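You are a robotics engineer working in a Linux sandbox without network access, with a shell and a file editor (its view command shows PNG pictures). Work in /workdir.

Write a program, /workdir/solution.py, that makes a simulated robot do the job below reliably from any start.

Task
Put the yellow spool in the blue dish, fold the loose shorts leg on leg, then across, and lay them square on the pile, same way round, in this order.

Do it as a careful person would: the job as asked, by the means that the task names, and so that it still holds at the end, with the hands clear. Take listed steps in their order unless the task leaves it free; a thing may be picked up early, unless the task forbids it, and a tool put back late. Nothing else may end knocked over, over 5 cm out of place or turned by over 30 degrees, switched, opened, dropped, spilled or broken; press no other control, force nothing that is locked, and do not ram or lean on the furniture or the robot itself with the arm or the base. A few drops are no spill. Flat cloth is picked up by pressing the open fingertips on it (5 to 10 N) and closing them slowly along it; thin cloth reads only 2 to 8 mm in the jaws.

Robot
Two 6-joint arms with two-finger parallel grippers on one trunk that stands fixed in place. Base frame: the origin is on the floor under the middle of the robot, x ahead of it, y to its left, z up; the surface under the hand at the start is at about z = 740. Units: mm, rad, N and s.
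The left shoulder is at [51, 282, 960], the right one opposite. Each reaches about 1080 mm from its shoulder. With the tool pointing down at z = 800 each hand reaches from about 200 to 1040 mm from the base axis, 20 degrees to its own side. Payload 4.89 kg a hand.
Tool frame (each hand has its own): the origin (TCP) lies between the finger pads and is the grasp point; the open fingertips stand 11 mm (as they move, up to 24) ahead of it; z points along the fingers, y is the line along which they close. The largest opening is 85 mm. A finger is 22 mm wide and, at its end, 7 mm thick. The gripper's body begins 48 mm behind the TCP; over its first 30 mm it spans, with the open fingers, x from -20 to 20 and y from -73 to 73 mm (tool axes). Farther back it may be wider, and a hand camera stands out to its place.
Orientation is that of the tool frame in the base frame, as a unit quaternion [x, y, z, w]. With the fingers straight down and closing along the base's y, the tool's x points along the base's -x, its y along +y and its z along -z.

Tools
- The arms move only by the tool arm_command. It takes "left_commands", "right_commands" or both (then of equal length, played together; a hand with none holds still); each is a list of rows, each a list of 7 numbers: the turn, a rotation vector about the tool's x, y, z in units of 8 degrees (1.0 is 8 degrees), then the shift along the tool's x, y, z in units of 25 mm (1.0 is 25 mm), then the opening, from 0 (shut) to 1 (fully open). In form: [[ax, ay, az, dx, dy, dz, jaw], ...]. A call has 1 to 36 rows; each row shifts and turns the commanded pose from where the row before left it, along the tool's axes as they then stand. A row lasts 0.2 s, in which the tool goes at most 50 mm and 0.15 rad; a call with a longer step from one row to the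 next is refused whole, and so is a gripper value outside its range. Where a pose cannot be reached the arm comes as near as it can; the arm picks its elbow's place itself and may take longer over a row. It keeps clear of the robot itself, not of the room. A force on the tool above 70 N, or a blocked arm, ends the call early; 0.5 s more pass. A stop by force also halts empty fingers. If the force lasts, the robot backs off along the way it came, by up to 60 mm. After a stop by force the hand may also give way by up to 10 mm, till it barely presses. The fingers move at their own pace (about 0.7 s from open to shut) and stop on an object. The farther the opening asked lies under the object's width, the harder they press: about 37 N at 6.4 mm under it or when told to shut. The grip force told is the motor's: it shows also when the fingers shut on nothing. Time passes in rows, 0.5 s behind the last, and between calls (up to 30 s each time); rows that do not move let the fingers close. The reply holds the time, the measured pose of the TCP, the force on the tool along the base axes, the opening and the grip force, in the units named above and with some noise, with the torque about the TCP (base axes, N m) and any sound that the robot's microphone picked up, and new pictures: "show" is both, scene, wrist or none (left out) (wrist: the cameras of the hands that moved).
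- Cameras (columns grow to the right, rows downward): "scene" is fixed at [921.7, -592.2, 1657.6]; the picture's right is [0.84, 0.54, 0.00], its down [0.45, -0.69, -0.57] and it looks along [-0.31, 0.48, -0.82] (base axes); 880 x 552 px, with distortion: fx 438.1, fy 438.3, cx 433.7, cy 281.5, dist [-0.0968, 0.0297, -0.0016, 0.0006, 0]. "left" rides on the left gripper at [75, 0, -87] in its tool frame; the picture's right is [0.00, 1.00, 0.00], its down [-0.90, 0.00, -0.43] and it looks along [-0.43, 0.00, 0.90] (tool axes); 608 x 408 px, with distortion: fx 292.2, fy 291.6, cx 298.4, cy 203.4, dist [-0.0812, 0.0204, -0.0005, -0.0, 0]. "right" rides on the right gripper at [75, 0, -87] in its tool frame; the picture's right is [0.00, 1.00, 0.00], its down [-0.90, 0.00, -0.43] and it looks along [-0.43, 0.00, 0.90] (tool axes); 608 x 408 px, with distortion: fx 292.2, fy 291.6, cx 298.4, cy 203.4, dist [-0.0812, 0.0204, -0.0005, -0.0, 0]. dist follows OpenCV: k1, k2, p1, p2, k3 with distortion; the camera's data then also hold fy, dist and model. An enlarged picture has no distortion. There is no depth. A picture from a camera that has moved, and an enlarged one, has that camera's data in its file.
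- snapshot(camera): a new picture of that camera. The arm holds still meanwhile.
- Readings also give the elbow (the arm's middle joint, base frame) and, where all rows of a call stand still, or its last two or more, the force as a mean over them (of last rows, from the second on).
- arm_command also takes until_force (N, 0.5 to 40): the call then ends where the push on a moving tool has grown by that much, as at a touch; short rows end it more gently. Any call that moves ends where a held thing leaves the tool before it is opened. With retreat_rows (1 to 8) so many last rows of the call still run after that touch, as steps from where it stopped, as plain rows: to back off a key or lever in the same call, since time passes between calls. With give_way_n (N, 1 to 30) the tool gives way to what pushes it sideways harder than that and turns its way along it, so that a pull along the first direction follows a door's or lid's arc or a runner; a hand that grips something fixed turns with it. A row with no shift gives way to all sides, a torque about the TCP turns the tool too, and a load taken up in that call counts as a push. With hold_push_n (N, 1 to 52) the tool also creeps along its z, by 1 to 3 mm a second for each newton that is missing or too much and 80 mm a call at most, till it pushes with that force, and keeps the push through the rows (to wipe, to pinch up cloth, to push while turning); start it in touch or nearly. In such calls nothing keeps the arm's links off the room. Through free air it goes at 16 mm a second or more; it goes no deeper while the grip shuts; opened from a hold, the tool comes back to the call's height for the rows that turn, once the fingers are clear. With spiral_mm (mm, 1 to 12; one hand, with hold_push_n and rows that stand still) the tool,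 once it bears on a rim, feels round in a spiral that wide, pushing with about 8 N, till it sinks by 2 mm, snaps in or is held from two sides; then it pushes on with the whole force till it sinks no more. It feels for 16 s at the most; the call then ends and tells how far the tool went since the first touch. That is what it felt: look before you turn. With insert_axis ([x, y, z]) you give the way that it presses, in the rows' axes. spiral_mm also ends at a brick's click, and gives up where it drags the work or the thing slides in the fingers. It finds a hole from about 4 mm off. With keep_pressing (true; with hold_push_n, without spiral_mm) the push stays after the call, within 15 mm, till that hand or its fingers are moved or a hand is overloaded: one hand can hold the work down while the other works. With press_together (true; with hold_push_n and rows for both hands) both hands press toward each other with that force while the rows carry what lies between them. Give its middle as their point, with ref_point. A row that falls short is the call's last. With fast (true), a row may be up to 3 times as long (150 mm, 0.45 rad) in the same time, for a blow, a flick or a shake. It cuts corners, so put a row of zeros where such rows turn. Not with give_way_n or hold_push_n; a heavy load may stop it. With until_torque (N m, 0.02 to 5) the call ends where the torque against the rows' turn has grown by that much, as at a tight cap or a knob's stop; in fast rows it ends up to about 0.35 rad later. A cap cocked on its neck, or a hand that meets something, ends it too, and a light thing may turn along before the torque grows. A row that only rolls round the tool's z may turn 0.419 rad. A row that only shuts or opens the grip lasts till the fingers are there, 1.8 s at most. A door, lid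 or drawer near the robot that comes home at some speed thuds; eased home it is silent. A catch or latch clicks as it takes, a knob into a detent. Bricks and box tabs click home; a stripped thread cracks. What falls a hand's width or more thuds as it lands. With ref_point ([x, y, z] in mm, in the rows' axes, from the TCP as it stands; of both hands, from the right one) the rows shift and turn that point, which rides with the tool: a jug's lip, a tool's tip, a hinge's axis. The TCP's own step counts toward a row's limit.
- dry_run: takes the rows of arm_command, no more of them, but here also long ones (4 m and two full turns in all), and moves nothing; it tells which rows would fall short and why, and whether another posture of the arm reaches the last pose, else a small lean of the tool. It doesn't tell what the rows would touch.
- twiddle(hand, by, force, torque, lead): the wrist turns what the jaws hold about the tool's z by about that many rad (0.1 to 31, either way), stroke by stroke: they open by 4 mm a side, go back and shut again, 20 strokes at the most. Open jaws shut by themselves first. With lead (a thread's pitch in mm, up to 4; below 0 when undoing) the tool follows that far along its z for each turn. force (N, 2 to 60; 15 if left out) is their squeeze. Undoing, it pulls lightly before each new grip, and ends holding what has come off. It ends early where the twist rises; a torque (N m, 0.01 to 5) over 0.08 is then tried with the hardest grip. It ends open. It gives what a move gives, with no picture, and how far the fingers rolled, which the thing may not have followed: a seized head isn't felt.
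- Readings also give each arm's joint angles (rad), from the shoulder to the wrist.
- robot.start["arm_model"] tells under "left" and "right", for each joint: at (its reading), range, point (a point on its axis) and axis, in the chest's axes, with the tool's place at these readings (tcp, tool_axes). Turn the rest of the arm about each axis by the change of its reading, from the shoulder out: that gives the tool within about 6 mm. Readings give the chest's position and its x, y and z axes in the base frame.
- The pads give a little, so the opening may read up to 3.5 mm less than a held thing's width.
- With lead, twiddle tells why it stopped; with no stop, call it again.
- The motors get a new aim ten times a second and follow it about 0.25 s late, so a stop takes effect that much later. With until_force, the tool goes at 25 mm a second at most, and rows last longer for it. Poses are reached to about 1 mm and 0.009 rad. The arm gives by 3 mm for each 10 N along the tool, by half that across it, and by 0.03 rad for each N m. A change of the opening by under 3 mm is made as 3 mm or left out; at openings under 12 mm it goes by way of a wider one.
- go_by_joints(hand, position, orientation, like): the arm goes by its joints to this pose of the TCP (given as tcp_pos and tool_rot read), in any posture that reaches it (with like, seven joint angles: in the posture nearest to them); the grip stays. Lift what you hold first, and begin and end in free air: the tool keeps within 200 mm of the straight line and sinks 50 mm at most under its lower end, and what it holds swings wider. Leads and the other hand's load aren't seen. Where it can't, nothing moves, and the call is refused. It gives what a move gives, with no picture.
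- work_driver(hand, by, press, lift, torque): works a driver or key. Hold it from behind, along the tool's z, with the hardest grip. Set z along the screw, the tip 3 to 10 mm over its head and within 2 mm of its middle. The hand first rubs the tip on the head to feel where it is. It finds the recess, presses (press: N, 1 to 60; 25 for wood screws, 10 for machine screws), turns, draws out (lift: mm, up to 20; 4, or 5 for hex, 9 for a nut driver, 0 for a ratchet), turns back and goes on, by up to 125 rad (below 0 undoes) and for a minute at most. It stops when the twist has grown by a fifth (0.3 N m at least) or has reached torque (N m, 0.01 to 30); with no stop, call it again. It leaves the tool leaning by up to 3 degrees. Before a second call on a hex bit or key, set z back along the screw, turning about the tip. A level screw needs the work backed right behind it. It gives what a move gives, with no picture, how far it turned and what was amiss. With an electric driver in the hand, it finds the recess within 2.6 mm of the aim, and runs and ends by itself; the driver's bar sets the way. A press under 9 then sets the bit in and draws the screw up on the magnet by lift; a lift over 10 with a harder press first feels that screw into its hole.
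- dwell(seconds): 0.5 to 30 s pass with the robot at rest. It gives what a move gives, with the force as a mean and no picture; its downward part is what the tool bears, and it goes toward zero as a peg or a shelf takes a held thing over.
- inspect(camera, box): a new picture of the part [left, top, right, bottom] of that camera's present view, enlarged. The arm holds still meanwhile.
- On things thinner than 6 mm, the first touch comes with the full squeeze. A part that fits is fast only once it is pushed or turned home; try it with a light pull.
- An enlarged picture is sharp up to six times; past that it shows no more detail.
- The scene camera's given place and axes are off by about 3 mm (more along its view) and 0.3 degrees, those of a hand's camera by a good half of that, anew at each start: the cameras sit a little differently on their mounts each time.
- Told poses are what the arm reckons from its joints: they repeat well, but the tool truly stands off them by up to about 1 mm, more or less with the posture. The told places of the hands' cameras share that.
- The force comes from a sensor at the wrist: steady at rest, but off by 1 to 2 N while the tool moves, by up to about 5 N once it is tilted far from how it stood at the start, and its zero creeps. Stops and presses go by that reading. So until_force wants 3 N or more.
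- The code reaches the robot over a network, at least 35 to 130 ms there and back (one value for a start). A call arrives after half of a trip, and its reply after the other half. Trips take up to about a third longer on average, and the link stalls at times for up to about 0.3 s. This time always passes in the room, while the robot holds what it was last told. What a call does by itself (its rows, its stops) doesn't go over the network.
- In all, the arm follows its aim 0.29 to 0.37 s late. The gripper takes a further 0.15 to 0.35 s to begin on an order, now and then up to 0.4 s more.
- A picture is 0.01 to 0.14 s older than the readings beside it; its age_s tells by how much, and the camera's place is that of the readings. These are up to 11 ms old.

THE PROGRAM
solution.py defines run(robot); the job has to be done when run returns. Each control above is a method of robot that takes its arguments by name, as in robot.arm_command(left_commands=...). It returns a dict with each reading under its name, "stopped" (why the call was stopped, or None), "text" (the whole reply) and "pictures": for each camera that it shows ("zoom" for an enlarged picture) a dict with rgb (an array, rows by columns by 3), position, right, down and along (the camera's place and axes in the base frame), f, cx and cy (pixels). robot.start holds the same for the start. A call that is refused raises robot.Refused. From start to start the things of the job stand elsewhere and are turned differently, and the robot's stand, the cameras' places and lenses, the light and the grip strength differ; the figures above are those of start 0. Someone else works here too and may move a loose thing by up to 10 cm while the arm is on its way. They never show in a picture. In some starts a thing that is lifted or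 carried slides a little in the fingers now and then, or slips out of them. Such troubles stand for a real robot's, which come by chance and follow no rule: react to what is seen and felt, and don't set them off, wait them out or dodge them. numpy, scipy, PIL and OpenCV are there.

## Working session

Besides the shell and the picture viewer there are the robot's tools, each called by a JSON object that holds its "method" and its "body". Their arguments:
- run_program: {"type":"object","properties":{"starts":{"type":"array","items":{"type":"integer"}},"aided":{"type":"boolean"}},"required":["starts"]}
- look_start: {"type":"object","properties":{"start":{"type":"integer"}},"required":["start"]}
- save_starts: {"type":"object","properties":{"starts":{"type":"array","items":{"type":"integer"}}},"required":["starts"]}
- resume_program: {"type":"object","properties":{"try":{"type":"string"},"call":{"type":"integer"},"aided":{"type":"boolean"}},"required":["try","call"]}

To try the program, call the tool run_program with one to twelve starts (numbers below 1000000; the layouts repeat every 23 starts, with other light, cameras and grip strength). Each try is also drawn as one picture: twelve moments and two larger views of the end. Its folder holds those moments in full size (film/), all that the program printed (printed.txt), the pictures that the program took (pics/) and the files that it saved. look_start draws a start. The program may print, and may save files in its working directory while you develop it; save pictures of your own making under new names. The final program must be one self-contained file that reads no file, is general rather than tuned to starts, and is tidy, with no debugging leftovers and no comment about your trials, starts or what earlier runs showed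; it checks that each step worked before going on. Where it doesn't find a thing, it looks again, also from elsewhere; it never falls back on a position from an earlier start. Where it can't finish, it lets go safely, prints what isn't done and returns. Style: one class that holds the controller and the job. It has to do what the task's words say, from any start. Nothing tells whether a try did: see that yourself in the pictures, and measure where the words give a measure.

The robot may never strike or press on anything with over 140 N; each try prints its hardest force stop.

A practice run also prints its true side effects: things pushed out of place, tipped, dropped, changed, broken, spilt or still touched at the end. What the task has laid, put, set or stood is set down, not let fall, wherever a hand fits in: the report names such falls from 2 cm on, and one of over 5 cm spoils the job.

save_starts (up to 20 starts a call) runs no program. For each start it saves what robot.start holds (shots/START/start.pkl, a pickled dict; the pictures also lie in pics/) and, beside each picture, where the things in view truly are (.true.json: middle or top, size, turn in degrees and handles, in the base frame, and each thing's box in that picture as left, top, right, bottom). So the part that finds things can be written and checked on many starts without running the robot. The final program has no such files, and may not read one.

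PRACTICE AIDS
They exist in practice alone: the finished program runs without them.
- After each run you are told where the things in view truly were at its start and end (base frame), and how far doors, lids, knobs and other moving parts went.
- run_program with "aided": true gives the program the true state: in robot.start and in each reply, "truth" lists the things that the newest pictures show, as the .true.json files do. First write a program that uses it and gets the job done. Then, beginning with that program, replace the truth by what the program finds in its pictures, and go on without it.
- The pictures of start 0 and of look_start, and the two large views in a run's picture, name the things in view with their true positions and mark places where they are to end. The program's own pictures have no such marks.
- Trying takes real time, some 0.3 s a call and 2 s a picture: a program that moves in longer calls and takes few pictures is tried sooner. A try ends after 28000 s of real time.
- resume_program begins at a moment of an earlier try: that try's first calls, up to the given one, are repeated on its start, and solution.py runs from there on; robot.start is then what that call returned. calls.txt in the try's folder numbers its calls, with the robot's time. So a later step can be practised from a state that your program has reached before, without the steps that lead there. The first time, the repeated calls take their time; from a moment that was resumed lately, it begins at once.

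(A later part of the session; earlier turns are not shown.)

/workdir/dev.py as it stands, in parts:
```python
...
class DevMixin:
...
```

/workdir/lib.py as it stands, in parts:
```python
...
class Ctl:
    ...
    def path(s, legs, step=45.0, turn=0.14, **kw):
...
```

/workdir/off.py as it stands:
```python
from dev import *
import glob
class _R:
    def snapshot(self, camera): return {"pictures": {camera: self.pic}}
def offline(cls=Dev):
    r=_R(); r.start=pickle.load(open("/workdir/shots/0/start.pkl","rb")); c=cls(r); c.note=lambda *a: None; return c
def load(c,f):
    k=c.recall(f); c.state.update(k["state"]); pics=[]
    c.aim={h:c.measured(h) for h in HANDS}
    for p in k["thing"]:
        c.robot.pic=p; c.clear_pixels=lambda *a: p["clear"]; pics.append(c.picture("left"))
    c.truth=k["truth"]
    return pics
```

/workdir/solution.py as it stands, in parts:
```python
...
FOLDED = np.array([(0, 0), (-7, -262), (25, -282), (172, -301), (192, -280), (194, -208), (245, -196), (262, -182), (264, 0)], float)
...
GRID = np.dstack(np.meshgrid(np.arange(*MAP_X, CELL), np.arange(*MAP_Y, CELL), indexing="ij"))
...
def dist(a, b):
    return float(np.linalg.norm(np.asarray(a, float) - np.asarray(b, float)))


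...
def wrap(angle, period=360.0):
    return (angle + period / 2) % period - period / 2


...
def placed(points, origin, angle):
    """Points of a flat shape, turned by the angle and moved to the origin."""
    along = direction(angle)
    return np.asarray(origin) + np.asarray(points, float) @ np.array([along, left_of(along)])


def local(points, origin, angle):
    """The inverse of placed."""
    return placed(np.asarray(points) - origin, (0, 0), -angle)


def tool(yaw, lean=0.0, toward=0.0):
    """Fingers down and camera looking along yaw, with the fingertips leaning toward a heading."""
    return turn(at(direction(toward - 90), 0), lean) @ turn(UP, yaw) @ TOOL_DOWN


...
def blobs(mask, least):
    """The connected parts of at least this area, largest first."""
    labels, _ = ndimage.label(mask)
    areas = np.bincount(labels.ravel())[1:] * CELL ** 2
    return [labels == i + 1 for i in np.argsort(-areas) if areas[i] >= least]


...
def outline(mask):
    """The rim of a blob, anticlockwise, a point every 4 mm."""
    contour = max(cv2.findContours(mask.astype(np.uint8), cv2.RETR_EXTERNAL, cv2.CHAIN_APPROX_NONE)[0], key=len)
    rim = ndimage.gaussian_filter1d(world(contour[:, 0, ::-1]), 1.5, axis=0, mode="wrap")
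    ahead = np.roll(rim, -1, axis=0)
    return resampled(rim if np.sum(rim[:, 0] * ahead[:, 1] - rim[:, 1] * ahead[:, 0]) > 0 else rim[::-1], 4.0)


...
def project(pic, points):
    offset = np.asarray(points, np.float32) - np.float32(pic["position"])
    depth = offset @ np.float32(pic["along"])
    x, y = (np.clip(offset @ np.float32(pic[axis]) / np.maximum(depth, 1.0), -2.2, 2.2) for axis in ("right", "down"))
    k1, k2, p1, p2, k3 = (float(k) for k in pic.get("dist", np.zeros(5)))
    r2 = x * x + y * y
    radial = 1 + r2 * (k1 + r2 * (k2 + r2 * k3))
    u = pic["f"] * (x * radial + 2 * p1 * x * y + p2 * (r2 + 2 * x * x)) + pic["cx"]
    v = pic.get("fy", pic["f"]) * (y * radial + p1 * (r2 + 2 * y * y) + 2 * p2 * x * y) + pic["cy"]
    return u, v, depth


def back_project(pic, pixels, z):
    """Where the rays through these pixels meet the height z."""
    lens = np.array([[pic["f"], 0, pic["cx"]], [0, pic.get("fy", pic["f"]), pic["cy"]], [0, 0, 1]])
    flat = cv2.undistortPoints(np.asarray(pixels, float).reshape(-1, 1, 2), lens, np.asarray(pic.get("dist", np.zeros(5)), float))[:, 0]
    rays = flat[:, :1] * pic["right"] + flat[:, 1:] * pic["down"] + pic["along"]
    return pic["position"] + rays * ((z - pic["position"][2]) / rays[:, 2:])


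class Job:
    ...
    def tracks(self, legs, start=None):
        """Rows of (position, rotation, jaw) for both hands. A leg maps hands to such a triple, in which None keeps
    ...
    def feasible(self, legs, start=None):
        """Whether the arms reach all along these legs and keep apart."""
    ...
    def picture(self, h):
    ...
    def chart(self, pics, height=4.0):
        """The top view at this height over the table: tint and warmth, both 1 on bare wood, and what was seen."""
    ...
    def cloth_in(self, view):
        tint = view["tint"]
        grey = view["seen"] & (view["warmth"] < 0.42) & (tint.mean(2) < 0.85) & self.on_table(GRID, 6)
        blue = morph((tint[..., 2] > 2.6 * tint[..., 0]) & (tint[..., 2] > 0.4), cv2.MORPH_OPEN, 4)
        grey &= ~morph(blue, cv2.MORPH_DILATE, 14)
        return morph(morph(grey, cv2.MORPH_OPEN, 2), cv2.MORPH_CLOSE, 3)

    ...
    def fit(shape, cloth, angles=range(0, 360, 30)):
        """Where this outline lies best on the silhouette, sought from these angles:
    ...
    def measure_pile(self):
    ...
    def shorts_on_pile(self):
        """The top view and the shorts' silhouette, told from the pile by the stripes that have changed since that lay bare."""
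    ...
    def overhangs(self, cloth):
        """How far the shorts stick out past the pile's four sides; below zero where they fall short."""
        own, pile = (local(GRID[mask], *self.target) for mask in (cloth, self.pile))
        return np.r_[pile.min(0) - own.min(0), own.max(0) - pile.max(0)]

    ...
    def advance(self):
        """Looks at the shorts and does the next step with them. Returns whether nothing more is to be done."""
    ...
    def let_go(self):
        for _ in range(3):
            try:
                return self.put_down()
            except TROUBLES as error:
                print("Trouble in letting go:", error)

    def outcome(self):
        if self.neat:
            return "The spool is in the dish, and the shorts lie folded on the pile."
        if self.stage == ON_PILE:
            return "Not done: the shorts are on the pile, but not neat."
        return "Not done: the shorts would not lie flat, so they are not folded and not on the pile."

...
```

View /workdir/v/s.jpg

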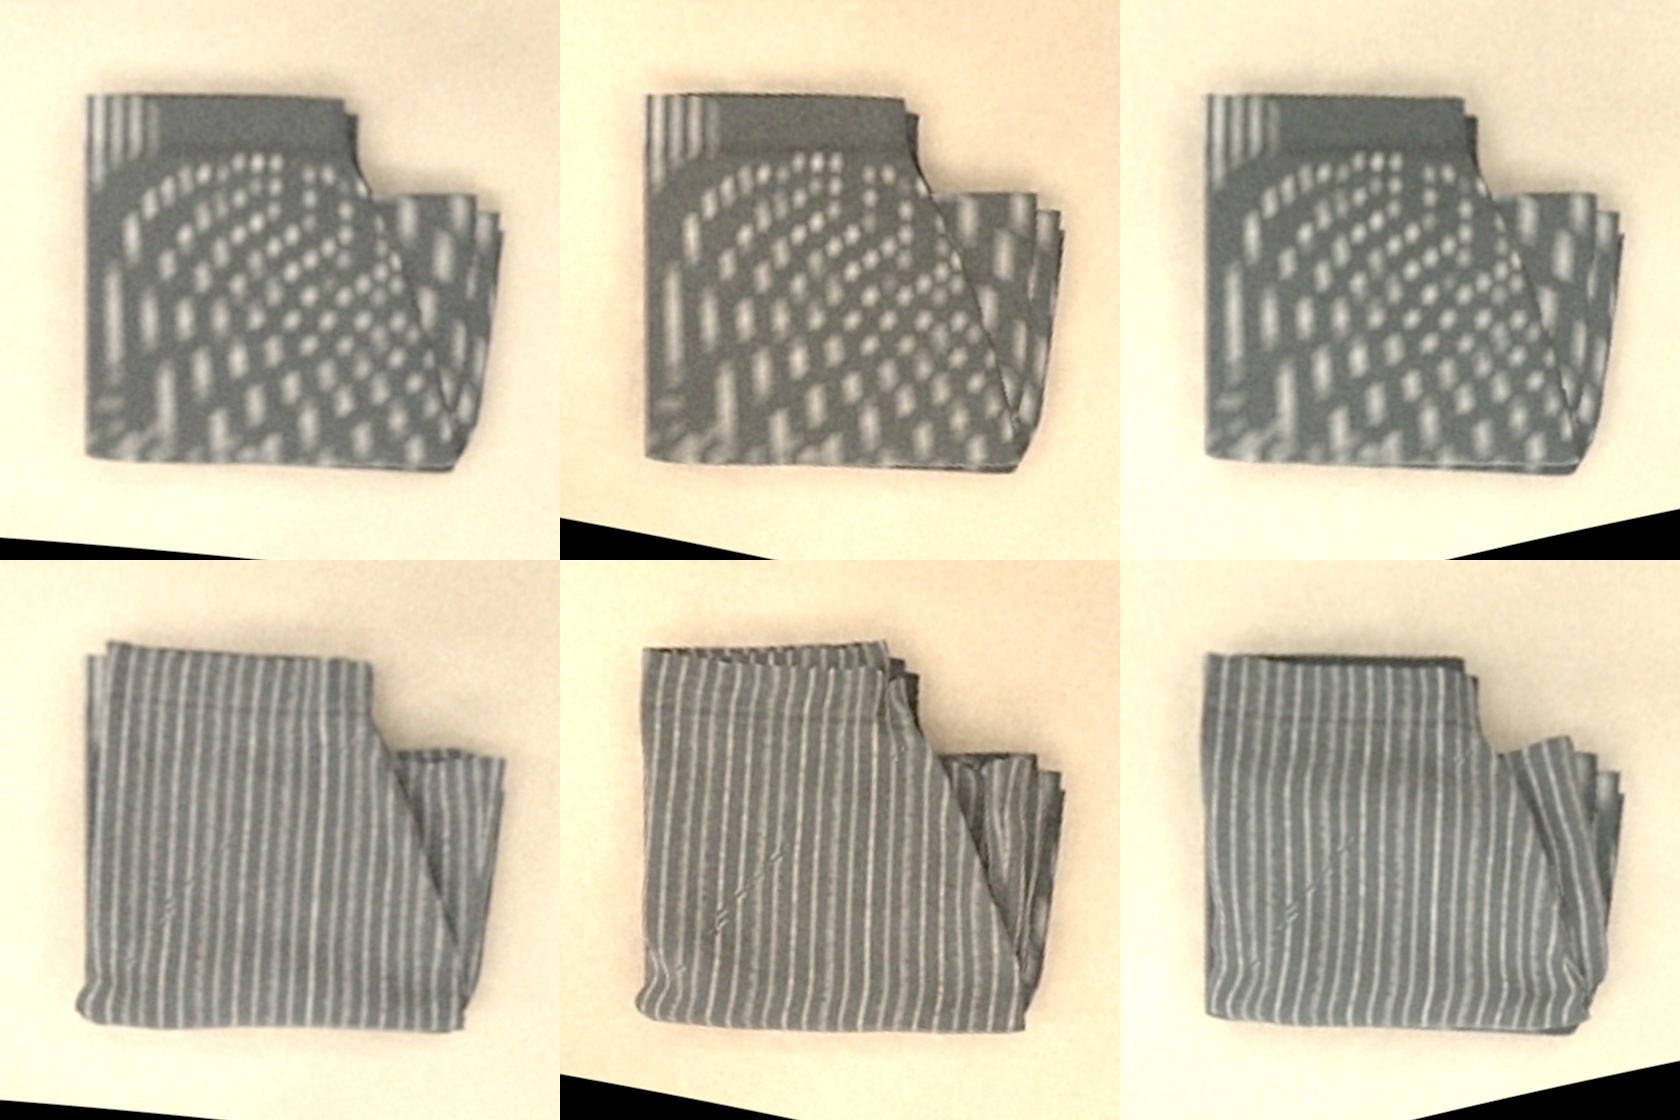

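View /workdir/runs/036_start316/film.png

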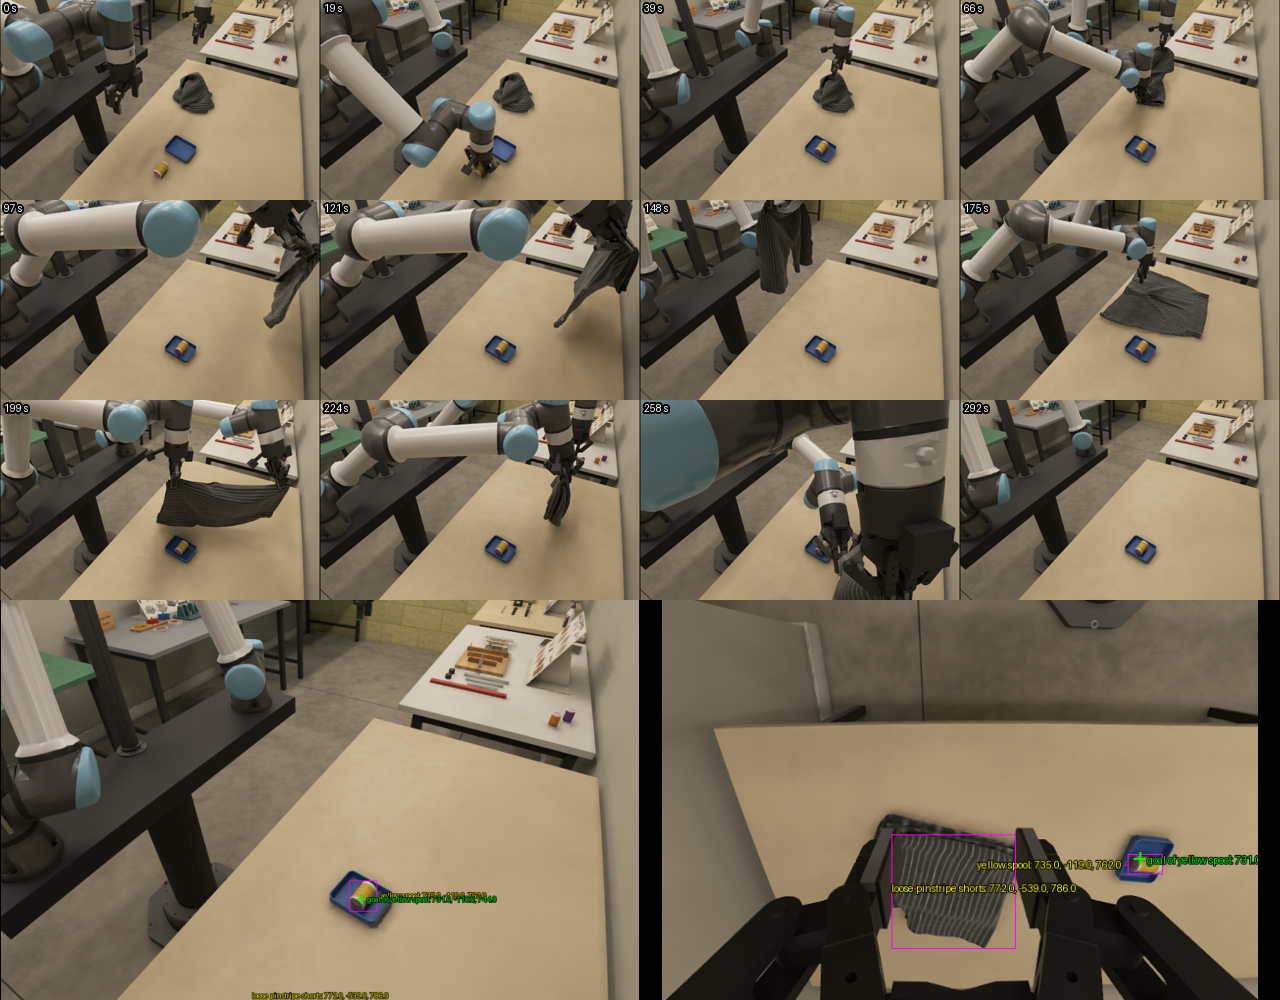

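```bash
cd /workdir; cat > v/smoke3.py <<'E'
import sys; sys.path.insert(0,"/workdir")
from off import *
import solution as S
os.chdir("/tmp")
class F(S.Job):
    g=10
    def move(self,*legs,**o):
        if not self.feasible(legs): print("   INFEASIBLE move", sys._getframe(1).f_code.co_name, sys._getframe(2).f_code.co_name)
        self.seq.append(sys._getframe(1).f_code.co_name)
        for h,t in self.tracks(legs).items(): self.aim[h]=t[-1][:2]; self.jaw[h]=t[-1][2]
    recall=DevMixin.recall
    def gap(self,h): return self.g
    def measured(self,h): return self.aim[h] if hasattr(self,"aim") else super().measured(h)
def use(c,f):
    o=offline(); pics=load(o,f); it=itertools.cycle(pics); c.picture=lambda h: next(it); return pics
def new(f):
    c=offline(F); c.seq=[]; c.robot.dwell=lambda seconds: {}; c.recall(f); return c
R="/workdir/runs/036_start"
for d,k,stage,g in (("299",10,0,5),("299",12,1,5),("299",17,2,5),("299",20,3,5),("310",18,1,5),("310",37,2,5),("290",18,0,5),("310",32,1,2.9),("310",14,0,5)):
    f=f"{R}{d}/k_{k:02d}_look.pkl"; c=new(f); use(c,f); c.stage=stage; c.g=g; c.lays=1
    if stage==3:
        fs=sorted(glob.glob(f"{R}{d}/k_*_pile.pkl")); pp=load(offline(),fs[0]); c.look_at_pile=lambda: pp
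    print(d,k,c.advance(),"stage",c.stage,[n for n,_ in itertools.groupby(c.seq)])
for d in ("293","298"):
    fs=sorted(glob.glob(f"{R}{d}/k_*_pile.pkl")); c=new(fs[0]); use(c,fs[0]); c.measure_pile(); use(c,fs[1]); c.stage=S.ON_PILE; c.measure_pile=lambda: None
    print(d,c.advance(),c.stage,c.outcome(),[n for n,_ in itertools.groupby(c.seq)])
c.jaw["right"]=0; c.aim["right"]=(np.array([600.,-200,1200]),tool(0)); c.seq=[]; c.let_go(); print(c.seq,c.stage)
E
python3 v/smoke3.py
```

```text
299 10 False stage 1 ['travel', 'gather', 'lay', 'stretch', 'lay', 'lay_by_waist']
299 12 False stage 2 ['travel', 'gather', 'release', 'travel', 'gather', 'release', 'travel', 'gather', 'release', 'travel', 'gather', 'fold', 'release']
299 17 False stage 3 ['travel', 'gather', 'fold', 'release']
299 20 False stage 4 ['travel', 'gather', 'lay_on_pile', 'release']
310 18 False stage 0 ['travel', 'gather', 'lay', 'stretch', 'lay', 'release']
The fold did not come out right; spreading the shorts again.
310 37 False stage 0 ['travel', 'gather', 'lay', 'stretch', 'lay', 'release']
290 18 False stage 0 ['travel', 'gather', 'tug_waist', 'release']
310 32 False stage 2 ['travel', 'gather', 'release', 'travel', 'gather', 'release', 'travel', 'gather', 'release', 'travel', 'gather', 'pinch', 'travel', 'gather', 'pinch', 'travel', 'gather', 'fold', 'release']
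310 14 False stage 0 ['travel', 'gather', 'lay', 'stretch', 'lay', 'release']
On the pile: 2 degrees askew, edges from 17 mm within the pile's to 9 mm beyond them.
The shorts are not neat on the pile; folding them again.
293 False 0 Not done: the shorts would not lie flat, so they are not folded and not on the pile. ['travel', 'gather', 'pull_on_pile', 'release', 'travel', 'gather', 'carry_to_free_place', 'release']
On the pile: 5 degrees askew, edges from 25 mm within the pile's to 21 mm beyond them.
The shorts are not neat on the pile; folding them again.
298 False 0 Not done: the shorts would not lie flat, so they are not folded and not on the pile. ['travel', 'gather', 'pull_on_pile', 'release', 'travel', 'gather', 'pull_on_pile', 'release', 'travel', 'gather', 'pull_on_pile', 'release', 'travel', 'gather', 'pull_on_pile', 'release', 'travel', 'gather', 'pull_on_pile', 'release', 'travel', 'gather', 'pull_on_pile', 'release', 'travel', 'gather', 'carry_to_free_place', 'release']
['put_down', 'travel', 'carry_to_free_place', 'release'] 0
```

```bash
cd /workdir; cp solution.py v/solution_037.py; cp job.py v/job_037.py; head -12 solution.py; grep -c "open(" solution.py
```

```text
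"""Puts the spool in the dish, spreads the loose shorts, folds them twice and lays them on the pile."""
import contextlib
import itertools
import math

import cv2
import numpy as np
from scipy import ndimage
from scipy.spatial import cKDTree
from scipy.spatial.transform import Rotation

HANDS = ("left", "right")
0
```

{"method": "run_program", "body": {"starts": [400,401,402,403,404,405,406,407,408,409,410,411]}}

```text
start 400: the program ran to its end; ended at 296 s after 130 calls; force stops 0; side effects: none; picture: runs/037_start400/film.png
truly, at the start (base frame, mm): yellow spool middle [693.0, -167.0, 758.0], turned -134.0 degrees; fold dish top [898.0, -320.0, 744.0], turned -90.0 degrees; loose pinstripe shorts middle [687.0, 334.0, 776.0], its own corners (two of the hem, then the upper outer ends) [[642.0, 357.0, 741.0], [620.0, 240.0, 741.0], [725.0, 204.0, 744.0], [780.0, 344.0, 742.0]], the middle of its top edge [690.0, 256.0, 741.0], 17% lying open; folded pinstripe shorts middle [617.0, -489.0, 764.0], turned -91.0 degrees; folded pinstripe shorts middle [598.0, -501.0, 748.0], turned -94.0 degrees
truly, at the end (base frame, mm): yellow spool middle [896.0, -330.0, 762.0], turned -90.0 degrees; fold dish top [898.0, -320.0, 744.0], turned -90.0 degrees; loose pinstripe shorts middle [607.0, -476.0, 782.0], its own corners (two of the hem, then the upper outer ends) [[667.0, -598.0, 774.0], [673.0, -627.0, 780.0], [757.0, -538.0, 771.0], [733.0, -544.0, 783.0]], the middle of its top edge [755.0, -368.0, 804.0], 29% lying open; folded pinstripe shorts middle [617.0, -489.0, 764.0], turned -91.0 degrees; folded pinstripe shorts middle [598.0, -501.0, 748.0], turned -94.0 degrees
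On the pile: 1 degrees askew, edges from 4 mm within the pile's to 3 mm beyond them.
The spool is in the dish, and the shorts lie folded on the pile.

start 401: the program ran to its end; ended at 492 s after 207 calls; force stops 2, the hardest at 70 N; side effects: none; picture: runs/037_start401/film.png
truly, at the start (base frame, mm): yellow spool middle [592.0, -184.0, 758.0], turned -114.0 degrees; fold dish top [748.0, -570.0, 744.0], turned -90.0 degrees; loose pinstripe shorts middle [543.0, 2.0, 776.0], its own corners (two of the hem, then the upper outer ends) [[492.0, -2.0, 741.0], [533.0, -113.0, 741.0], [642.0, -91.0, 744.0], [618.0, 58.0, 742.0]], the middle of its top edge [585.0, -64.0, 741.0], 17% lying open; blue dish middle [748.0, -570.0, 751.0], turned -90.0 degrees; folded pinstripe shorts middle [491.0, -746.0, 764.0], turned -78.0 degrees
truly, at the end (base frame, mm): yellow spool middle [748.0, -567.0, 762.0], turned 90.0 degrees; fold dish top [748.0, -570.0, 744.0], turned -90.0 degrees; loose pinstripe shorts middle [461.0, -725.0, 783.0], its own corners (two of the hem, then the upper outer ends) [[546.0, -826.0, 779.0], [543.0, -870.0, 782.0], [625.0, -734.0, 788.0], [600.0, -754.0, 794.0]], the middle of its top edge [573.0, -575.0, 804.0], 29% lying open; folded pinstripe shorts middle [491.0, -746.0, 764.0], turned -78.0 degrees
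The pinch was cut short: stopped in row 7 (left hand): the force on the tool passed its limit at 70 N (the readings are from after the stop); the commanded pose is now the measured one
The pinch was cut short: stopped in row 7 (left hand): the force on the tool passed its limit at 70 N (the readings are from after the stop); the commanded pose is now the measured one
On the pile: 2 degrees askew, edges from 9 mm within the pile's to 7 mm beyond them.
The spool is in the dish, and the shorts lie folded on the pile.

start 402: the program ran to its end; ended at 543 s after 234 calls; force stops 0; side effects: none; picture: runs/037_start402/film.png
truly, at the start (base frame, mm): yellow spool middle [357.0, -120.0, 758.0], turned -51.0 degrees; fold dish top [748.0, -370.0, 744.0], turned -90.0 degrees; loose pinstripe shorts middle [553.0, 280.0, 776.0], its own corners (two of the hem, then the upper outer ends) [[502.0, 290.0, 741.0], [512.0, 172.0, 741.0], [623.0, 164.0, 744.0], [640.0, 314.0, 742.0]], the middle of its top edge [575.0, 205.0, 741.0], 17% lying open; blue dish middle [748.0, -370.0, 751.0], turned -90.0 degrees; folded pinstripe shorts middle [620.0, -649.0, 764.0], turned -108.0 degrees
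truly, at the end (base frame, mm): yellow spool middle [747.0, -369.0, 762.0], turned 90.0 degrees; fold dish top [748.0, -370.0, 744.0], turned -90.0 degrees; loose pinstripe shorts middle [611.0, -624.0, 785.0], its own corners (two of the hem, then the upper outer ends) [[639.0, -785.0, 802.0], [618.0, -765.0, 775.0], [719.0, -724.0, 797.0], [738.0, -701.0, 781.0]], the middle of its top edge [787.0, -568.0, 796.0], 29% lying open; folded pinstripe shorts middle [620.0, -649.0, 764.0], turned -108.0 degrees; folded pinstripe shorts middle [609.0, -644.0, 748.0], turned -111.0 degrees
Setting down and looking again: the shorts are not in the hand
On the pile: 0 degrees askew, edges from 17 mm within the pile's to 4 mm beyond them.
The spool is in the dish, and the shorts lie folded on the pile.

start 403: the program ran to its end; ended at 270 s after 125 calls; force stops 0; side effects: none; picture: runs/037_start403/film.png
truly, at the start (base frame, mm): yellow spool middle [471.0, -182.0, 758.0], turned -17.0 degrees; fold dish top [698.0, -370.0, 744.0], turned -90.0 degrees; loose pinstripe shorts middle [497.0, 289.0, 776.0], its own corners (two of the hem, then the upper outer ends) [[452.0, 314.0, 741.0], [426.0, 197.0, 741.0], [530.0, 158.0, 744.0], [590.0, 296.0, 742.0]], the middle of its top edge [497.0, 211.0, 741.0], 17% lying open; blue dish middle [698.0, -370.0, 751.0], turned -90.0 degrees; folded pinstripe shorts middle [407.0, -524.0, 764.0], turned -91.0 degrees; folded pinstripe shorts middle [388.0, -537.0, 748.0], turned -93.0 degrees
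truly, at the end (base frame, mm): yellow spool middle [700.0, -375.0, 762.0], turned -90.0 degrees; fold dish top [698.0, -370.0, 744.0], turned -90.0 degrees; loose pinstripe shorts middle [394.0, -512.0, 783.0], its own corners (two of the hem, then the upper outer ends) [[435.0, -682.0, 787.0], [439.0, -646.0, 808.0], [551.0, -549.0, 783.0], [521.0, -572.0, 795.0]], the middle of its top edge [546.0, -404.0, 806.0], 29% lying open; folded pinstripe shorts middle [407.0, -525.0, 764.0], turned -91.0 degrees; folded pinstripe shorts middle [388.0, -537.0, 748.0], turned -93.0 degrees
On the pile: 2 degrees askew, edges from 4 mm within the pile's to 8 mm beyond them.
The spool is in the dish, and the shorts lie folded on the pile.

start 404: the program ran to its end; ended at 405 s after 177 calls; force stops 0; side effects: none; picture: runs/037_start404/film.png
truly, at the start (base frame, mm): yellow spool middle [663.0, -93.0, 758.0], turned 70.0 degrees; fold dish top [848.0, -370.0, 744.0], turned -90.0 degrees; loose pinstripe shorts middle [631.0, 281.0, 776.0], its own corners (two of the hem, then the upper outer ends) [[580.0, 279.0, 741.0], [617.0, 167.0, 741.0], [726.0, 185.0, 744.0], [709.0, 334.0, 742.0]], the middle of its top edge [671.0, 214.0, 741.0], 17% lying open; folded pinstripe shorts middle [589.0, -466.0, 764.0], turned -81.0 degrees; folded pinstripe shorts middle [574.0, -476.0, 748.0], turned -83.0 degrees; blue dish middle [848.0, -370.0, 751.0], turned -90.0 degrees
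truly, at the end (base frame, mm): yellow spool middle [848.0, -378.0, 762.0], turned -90.0 degrees; fold dish top [848.0, -370.0, 744.0], turned -90.0 degrees; loose pinstripe shorts middle [572.0, -462.0, 783.0], its own corners (two of the hem, then the upper outer ends) [[633.0, -597.0, 805.0], [642.0, -587.0, 776.0], [719.0, -509.0, 783.0], [730.0, -499.0, 776.0]], the middle of its top edge [718.0, -330.0, 786.0], 29% lying open; folded pinstripe shorts middle [589.0, -466.0, 764.0], turned -81.0 degrees; folded pinstripe shorts middle [574.0, -476.0, 748.0], turned -83.0 degrees
Setting down and looking again: the shorts are not in the hand
On the pile: 3 degrees askew, edges from 4 mm within the pile's to 9 mm beyond them.
The spool is in the dish, and the shorts lie folded on the pile.

start 405: the program ran to its end; ended at 314 s after 133 calls; force stops 0; side effects: none; picture: runs/037_start405/film.png
truly, at the start (base frame, mm): yellow spool middle [507.0, -127.0, 758.0], turned 155.0 degrees; fold dish top [848.0, -370.0, 744.0], turned -90.0 degrees; loose pinstripe shorts middle [613.0, 288.0, 776.0], its own corners (two of the hem, then the upper outer ends) [[563.0, 296.0, 741.0], [577.0, 179.0, 741.0], [688.0, 175.0, 744.0], [699.0, 325.0, 742.0]], the middle of its top edge [639.0, 214.0, 741.0], 17% lying open
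truly, at the end (base frame, mm): yellow spool middle [846.0, -372.0, 762.0], turned -90.0 degrees; fold dish top [848.0, -370.0, 744.0], turned -90.0 degrees; loose pinstripe shorts middle [635.0, -605.0, 783.0], its own corners (two of the hem, then the upper outer ends) [[677.0, -748.0, 775.0], [701.0, -755.0, 791.0], [775.0, -681.0, 777.0], [759.0, -676.0, 790.0]], the middle of its top edge [795.0, -500.0, 798.0], 29% lying open; folded pinstripe shorts middle [643.0, -618.0, 764.0], turned -95.0 degrees
On the pile: 1 degrees askew, edges from 3 mm within the pile's to 7 mm beyond them.
The spool is in the dish, and the shorts lie folded on the pile.

start 406: the program ran to its end; ended at 368 s after 171 calls; force stops 0; side effects: none; picture: runs/037_start406/film.png
truly, at the start (base frame, mm): yellow spool middle [413.0, -130.0, 758.0], turned -71.0 degrees; fold dish top [698.0, -420.0, 744.0], turned -90.0 degrees; loose pinstripe shorts middle [493.0, 248.0, 776.0], its own corners (two of the hem, then the upper outer ends) [[445.0, 267.0, 741.0], [435.0, 149.0, 741.0], [543.0, 123.0, 744.0], [585.0, 267.0, 742.0]], the middle of its top edge [503.0, 171.0, 741.0], 17% lying open; blue dish middle [698.0, -420.0, 751.0], turned -90.0 degrees
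truly, at the end (base frame, mm): yellow spool middle [699.0, -419.0, 762.0], turned 90.0 degrees; fold dish top [698.0, -420.0, 744.0], turned -90.0 degrees; loose pinstripe shorts middle [439.0, -615.0, 782.0], its own corners (two of the hem, then the upper outer ends) [[497.0, -761.0, 775.0], [496.0, -755.0, 799.0], [575.0, -694.0, 778.0], [558.0, -703.0, 801.0]], the middle of its top edge [605.0, -540.0, 802.0], 29% lying open; folded pinstripe shorts middle [450.0, -631.0, 764.0], turned -100.0 degrees; folded pinstripe shorts middle [433.0, -632.0, 748.0], turned -102.0 degrees
On the pile: 0 degrees askew, edges from 6 mm within the pile's to 8 mm beyond them.
The spool is in the dish, and the shorts lie folded on the pile.

start 407: the program ran to its end; ended at 332 s after 157 calls; force stops 0; side effects: none; picture: runs/037_start407/film.png
truly, at the start (base frame, mm): yellow spool middle [477.0, -140.0, 758.0], turned 134.0 degrees; fold dish top [848.0, -270.0, 744.0], turned -90.0 degrees; loose pinstripe shorts middle [571.0, 371.0, 776.0], its own corners (two of the hem, then the upper outer ends) [[526.0, 396.0, 741.0], [499.0, 281.0, 741.0], [602.0, 239.0, 744.0], [664.0, 376.0, 742.0]], the middle of its top edge [570.0, 293.0, 741.0], 18% lying open; folded pinstripe shorts middle [585.0, -384.0, 764.0], turned -94.0 degrees; folded pinstripe shorts middle [565.0, -390.0, 748.0], turned -97.0 degrees; blue dish middle [848.0, -270.0, 751.0], turned -90.0 degrees
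truly, at the end (base frame, mm): yellow spool middle [848.0, -270.0, 762.0], turned 90.0 degrees; fold dish top [848.0, -270.0, 744.0], turned -90.0 degrees; loose pinstripe shorts middle [567.0, -364.0, 782.0], its own corners (two of the hem, then the upper outer ends) [[618.0, -506.0, 777.0], [617.0, -529.0, 791.0], [727.0, -410.0, 786.0], [701.0, -427.0, 803.0]], the middle of its top edge [715.0, -244.0, 799.0], 30% lying open; folded pinstripe shorts middle [585.0, -384.0, 764.0], turned -95.0 degrees; folded pinstripe shorts middle [565.0, -390.0, 748.0], turned -97.0 degrees
On the pile: 1 degrees askew, edges from 1 mm within the pile's to 6 mm beyond them.
The spool is in the dish, and the shorts lie folded on the pile.

start 408: the program ran to its end; ended at 707 s after 279 calls; force stops 0; side effects: none; picture: runs/037_start408/film.png
truly, at the start (base frame, mm): yellow spool middle [706.0, -243.0, 758.0], turned -6.0 degrees; fold dish top [731.0, -117.0, 744.0], turned 172.0 degrees; loose pinstripe shorts middle [653.0, 250.0, 776.0], its own corners (two of the hem, then the upper outer ends) [[602.0, 250.0, 741.0], [634.0, 137.0, 741.0], [745.0, 151.0, 744.0], [732.0, 301.0, 742.0]], the middle of its top edge [690.0, 181.0, 741.0], 17% lying open; blue dish middle [731.0, -117.0, 751.0], turned 172.0 degrees
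truly, at the end (base frame, mm): yellow spool middle [747.0, -124.0, 762.0], turned -4.0 degrees; fold dish top [730.0, -123.0, 744.0], turned 176.0 degrees; loose pinstripe shorts middle [774.0, -543.0, 786.0], its own corners (two of the hem, then the upper outer ends) [[810.0, -699.0, 787.0], [806.0, -639.0, 777.0], [900.0, -630.0, 788.0], [899.0, -610.0, 779.0]], the middle of its top edge [927.0, -454.0, 792.0], 27% lying open
On the pile: 1 degrees askew, edges from 15 mm within the pile's to 6 mm beyond them.
The shorts are not neat on the pile; folding them again.
On the pile: 2 degrees askew, edges from 6 mm within the pile's to -3 mm beyond them.
The spool is in the dish, and the shorts lie folded on the pile.

start 409: the program ran to its end; ended at 298 s after 139 calls; force stops 0; side effects: none; picture: runs/037_start409/film.png
truly, at the start (base frame, mm): yellow spool middle [406.0, -301.0, 758.0], turned 75.0 degrees; fold dish top [698.0, -470.0, 744.0], turned -90.0 degrees; loose pinstripe shorts middle [504.0, 193.0, 776.0], its own corners (two of the hem, then the upper outer ends) [[453.0, 197.0, 741.0], [477.0, 81.0, 741.0], [588.0, 87.0, 744.0], [586.0, 237.0, 742.0]], the middle of its top edge [536.0, 121.0, 741.0], 17% lying open; folded pinstripe shorts middle [446.0, -561.0, 764.0], turned -76.0 degrees; folded pinstripe shorts middle [431.0, -569.0, 748.0], turned -78.0 degrees; blue dish middle [698.0, -470.0, 751.0], turned -90.0 degrees
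truly, at the end (base frame, mm): yellow spool middle [697.0, -474.0, 762.0], turned -90.0 degrees; fold dish top [698.0, -470.0, 744.0], turned -90.0 degrees; loose pinstripe shorts middle [424.0, -550.0, 782.0], its own corners (two of the hem, then the upper outer ends) [[521.0, -675.0, 776.0], [536.0, -656.0, 795.0], [588.0, -559.0, 779.0], [562.0, -565.0, 797.0]], the middle of its top edge [540.0, -403.0, 811.0], 30% lying open; folded pinstripe shorts middle [446.0, -561.0, 764.0], turned -76.0 degrees; folded pinstripe shorts middle [431.0, -569.0, 748.0], turned -78.0 degrees
On the pile: 1 degrees askew, edges from 4 mm within the pile's to 3 mm beyond them.
The spool is in the dish, and the shorts lie folded on the pile.

start 410: the program ran to its end; ended at 322 s after 140 calls; force stops 0; side effects: none; picture: runs/037_start410/film.png
truly, at the start (base frame, mm): yellow spool middle [536.0, -200.0, 758.0], turned -66.0 degrees; fold dish top [798.0, -370.0, 744.0], turned -90.0 degrees; loose pinstripe shorts middle [598.0, 287.0, 776.0], its own corners (two of the hem, then the upper outer ends) [[548.0, 296.0, 741.0], [561.0, 178.0, 741.0], [672.0, 173.0, 744.0], [684.0, 323.0, 742.0]], the middle of its top edge [623.0, 213.0, 741.0], 17% lying open; blue dish middle [798.0, -370.0, 751.0], turned -90.0 degrees; folded pinstripe shorts middle [584.0, -604.0, 764.0], turned -95.0 degrees; folded pinstripe shorts middle [564.0, -609.0, 748.0], turned -98.0 degrees
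truly, at the end (base frame, mm): yellow spool middle [798.0, -367.0, 762.0], turned 90.0 degrees; fold dish top [798.0, -370.0, 744.0], turned -90.0 degrees; loose pinstripe shorts middle [571.0, -583.0, 782.0], its own corners (two of the hem, then the upper outer ends) [[611.0, -733.0, 783.0], [656.0, -710.0, 788.0], [730.0, -640.0, 781.0], [698.0, -662.0, 783.0]], the middle of its top edge [723.0, -491.0, 811.0], 31% lying open; folded pinstripe shorts middle [584.0, -604.0, 764.0], turned -95.0 degrees; folded pinstripe shorts middle [564.0, -609.0, 748.0], turned -98.0 degrees
On the pile: 0 degrees askew, edges from 5 mm within the pile's to 11 mm beyond them.
The spool is in the dish, and the shorts lie folded on the pile.

start 411: the program ran to its end; ended at 455 s after 208 calls; force stops 0; side effects: none; picture: runs/037_start411/film.png
truly, at the start (base frame, mm): yellow spool middle [567.0, -28.0, 758.0], turned 134.0 degrees; fold dish top [848.0, -270.0, 744.0], turned -90.0 degrees; loose pinstripe shorts middle [572.0, 383.0, 776.0], its own corners (two of the hem, then the upper outer ends) [[529.0, 411.0, 741.0], [494.0, 298.0, 741.0], [594.0, 249.0, 744.0], [666.0, 382.0, 742.0]], the middle of its top edge [565.0, 305.0, 741.0], 18% lying open; blue dish middle [848.0, -270.0, 751.0], turned -90.0 degrees; folded pinstripe shorts middle [602.0, -415.0, 764.0], turned -106.0 degrees; folded pinstripe shorts middle [589.0, -412.0, 748.0], turned -109.0 degrees
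truly, at the end (base frame, mm): yellow spool middle [847.0, -272.0, 762.0], turned 90.0 degrees; fold dish top [848.0, -270.0, 744.0], turned -90.0 degrees; loose pinstripe shorts middle [596.0, -396.0, 782.0], its own corners (two of the hem, then the upper outer ends) [[629.0, -560.0, 786.0], [583.0, -522.0, 777.0], [716.0, -489.0, 805.0], [730.0, -482.0, 787.0]], the middle of its top edge [777.0, -320.0, 787.0], 30% lying open; folded pinstripe shorts middle [602.0, -415.0, 764.0], turned -106.0 degrees; folded pinstripe shorts middle [589.0, -412.0, 748.0], turned -109.0 degrees
Setting down and looking again: the shorts are not in the hand
The fold did not come out right; spreading the shorts again.
On the pile: 0 degrees askew, edges from 6 mm within the pile's to 6 mm beyond them.
The spool is in the dish, and the shorts lie folded on the pile.
```

```bash
cd /workdir; ls runs/037_start400/pics | tail -8; cat runs/037_start400/pics/$(ls runs/037_start400/pics | grep json | tail -1); cat > v/e.py <<'E'
import sys,json; sys.path.insert(0,"/workdir")
from off import *
import solution as S
from PIL import Image
def raw(f):
    p={k:(np.array(v) if isinstance(v,list) else v) for k,v in json.load(open(f)).items()}; p["rgb"]=np.array(Image.open(f[:-5]+".png").convert("RGB")); return p
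c=offline(S.Job); c.table=np.array([[200,-1300],[1200,800.]]); px=int(sys.argv[1]); ims=[]
def prep(p):
    c.robot.pic=p; m=np.ones(p["rgb"].shape[:2],bool); m[int(len(m)*.74):]=0; c.clear_pixels=lambda *a: m; return c.picture("right")
for d in sys.argv[2:]:
    fs=sorted(glob.glob(d+"/pics/*_right.json")); P=[raw(f) for f in fs]
    near=lambda a,b: dist(a["position"],b["position"])<25
    last=max(i for i,p in enumerate(P) if p["position"][2]>1250)
    first=last
    while near(P[first-1],P[last]): first-=1
    bare,end=prep(P[first]),prep(P[last])
    mid=back_project(bare,[(bare["cx"],bare["cy"]-50)],772)[0,:2]
    v=c.chart([bare],32); pile=min(blobs(c.cloth_in(v),30000),key=lambda m: dist(GRID[m].mean(0),mid)); c.pile=ndimage.binary_fill_holes(pile)
    o,a,m=c.fit(FOLDED,c.pile); c.target=(o,a); c.bare_pile=c.chart([bare],44); c.look_at_pile=lambda: [end]
    view,cloth=c.shorts_on_pile(); o2,a2,m2=c.fit(FOLDED,cloth,[a]); ov=c.overhangs(cloth)
    print(d[5:],"looks",last-first,f"askew {wrap(a2-a):.1f} misfit {m2:.0f} over(near,right,far,left)",np.round(ov),"size diff",np.round(ov[:2]+ov[2:]),"target",np.round(o),round(a,1))
    k=px/400; G=placed(np.dstack(np.meshgrid(np.linspace(330,-70,px),np.linspace(60,-340,px),indexing="ij")),o,a)
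    u,w,_=project(end,np.dstack([G,np.full(G.shape[:2],784)])); im=cv2.remap(end["rgb"],u.astype(np.float32),w.astype(np.float32),cv2.INTER_CUBIC).astype(np.float32)
    im=np.ascontiguousarray((np.clip(im/np.percentile(im,85),0,1)**.6*255).astype(np.uint8)[...,::-1]); q=lambda p: np.int32(np.round(((60,330)-np.array(p)[...,::-1])*k))
    cv2.polylines(im,[q(local(outline(c.pile),o,a))],True,(0,0,255),1); cv2.putText(im,d[5:],(3,14),0,0.5,(255,0,0),1); ims.append(im)
n=1920//px; ims+=[np.zeros_like(ims[0])]*(-len(ims)%min(n,len(ims)))
cv2.imwrite("v/s.jpg",np.vstack([np.hstack(ims[i:i+n]) for i in range(0,len(ims),n)]))
E
python3 v/e.py 480 runs/037_start4*
```

```text
148_right.json
148_right.png
150_right.json
150_right.png
153_right.json
153_right.png
156_right.json
156_right.png
{"position": [840.1, -338.6, 1015.0], "right": [-0.0058, 0.9997, 0.0234], "down": [0.8925, -0.0054, 0.4512], "along": [0.4512, 0.0235, -0.8921], "f": 292.2, "cx": 298.4, "cy": 203.4, "fy": 291.6, "dist": [-0.0812, 0.0204, -0.0005, -0.0, 0], "model": "radial", "age_s": 0.016}037_start400 looks 1 askew -1.3 misfit 14 over(near,right,far,left) [-2. -4.  3. -3.] size diff [ 1. -7.] target [ 489. -339.] -1.4
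037_start401 looks 1 askew 1.6 misfit 27 over(near,right,far,left) [ 6. -9. -1.  6.] size diff [ 5. -3.] target [ 332. -625.] 11.7
037_start402 looks 1 askew 0.1 misfit 20 over(near,right,far,left) [ -1. -17.  -0.   5.] size diff [ -2. -13.] target [ 544. -463.] -18.1
037_start403 looks 1 askew -2.3 misfit 13 over(near,right,far,left) [-4.  5.  8. -3.] size diff [4. 1.] target [ 280. -373.] -1.0
037_start404 looks 1 askew -3.1 misfit 22 over(near,right,far,left) [-1. -2.  9. -3.] size diff [ 8. -6.] target [ 435. -341.] 9.1
037_start405 looks 1 askew -1.3 misfit 17 over(near,right,far,left) [-3. -3.  7. -3.] size diff [ 4. -6.] target [ 527. -455.] -5.3
037_start406 looks 2 askew -0.3 misfit 18 over(near,right,far,left) [-3. -6.  8. -3.] size diff [ 5. -8.] target [ 345. -460.] -9.7
037_start407 looks 3 askew -1.0 misfit 13 over(near,right,far,left) [ 3.  2.  6. -1.] size diff [10.  1.] target [ 464. -222.] -4.7
037_start408 looks 2 askew 1.5 misfit 19 over(near,right,far,left) [-6. -3. -6. -3.] size diff [-12.  -7.] target [ 696. -388.] -13.8
037_start409 looks 1 askew 0.8 misfit 10 over(near,right,far,left) [ 3. -4.  3. -3.] size diff [ 6. -7.] target [ 280. -448.] 14.2
037_start410 looks 3 askew -0.3 misfit 20 over(near,right,far,left) [ 9. -5. 11. -3.] size diff [20. -8.] target [ 465. -441.] -5.5
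037_start411 looks 1 askew 0.3 misfit 18 over(near,right,far,left) [-3. -9.  6. -3.] size diff [  3. -12.] target [ 515. -233.] -16.4
```

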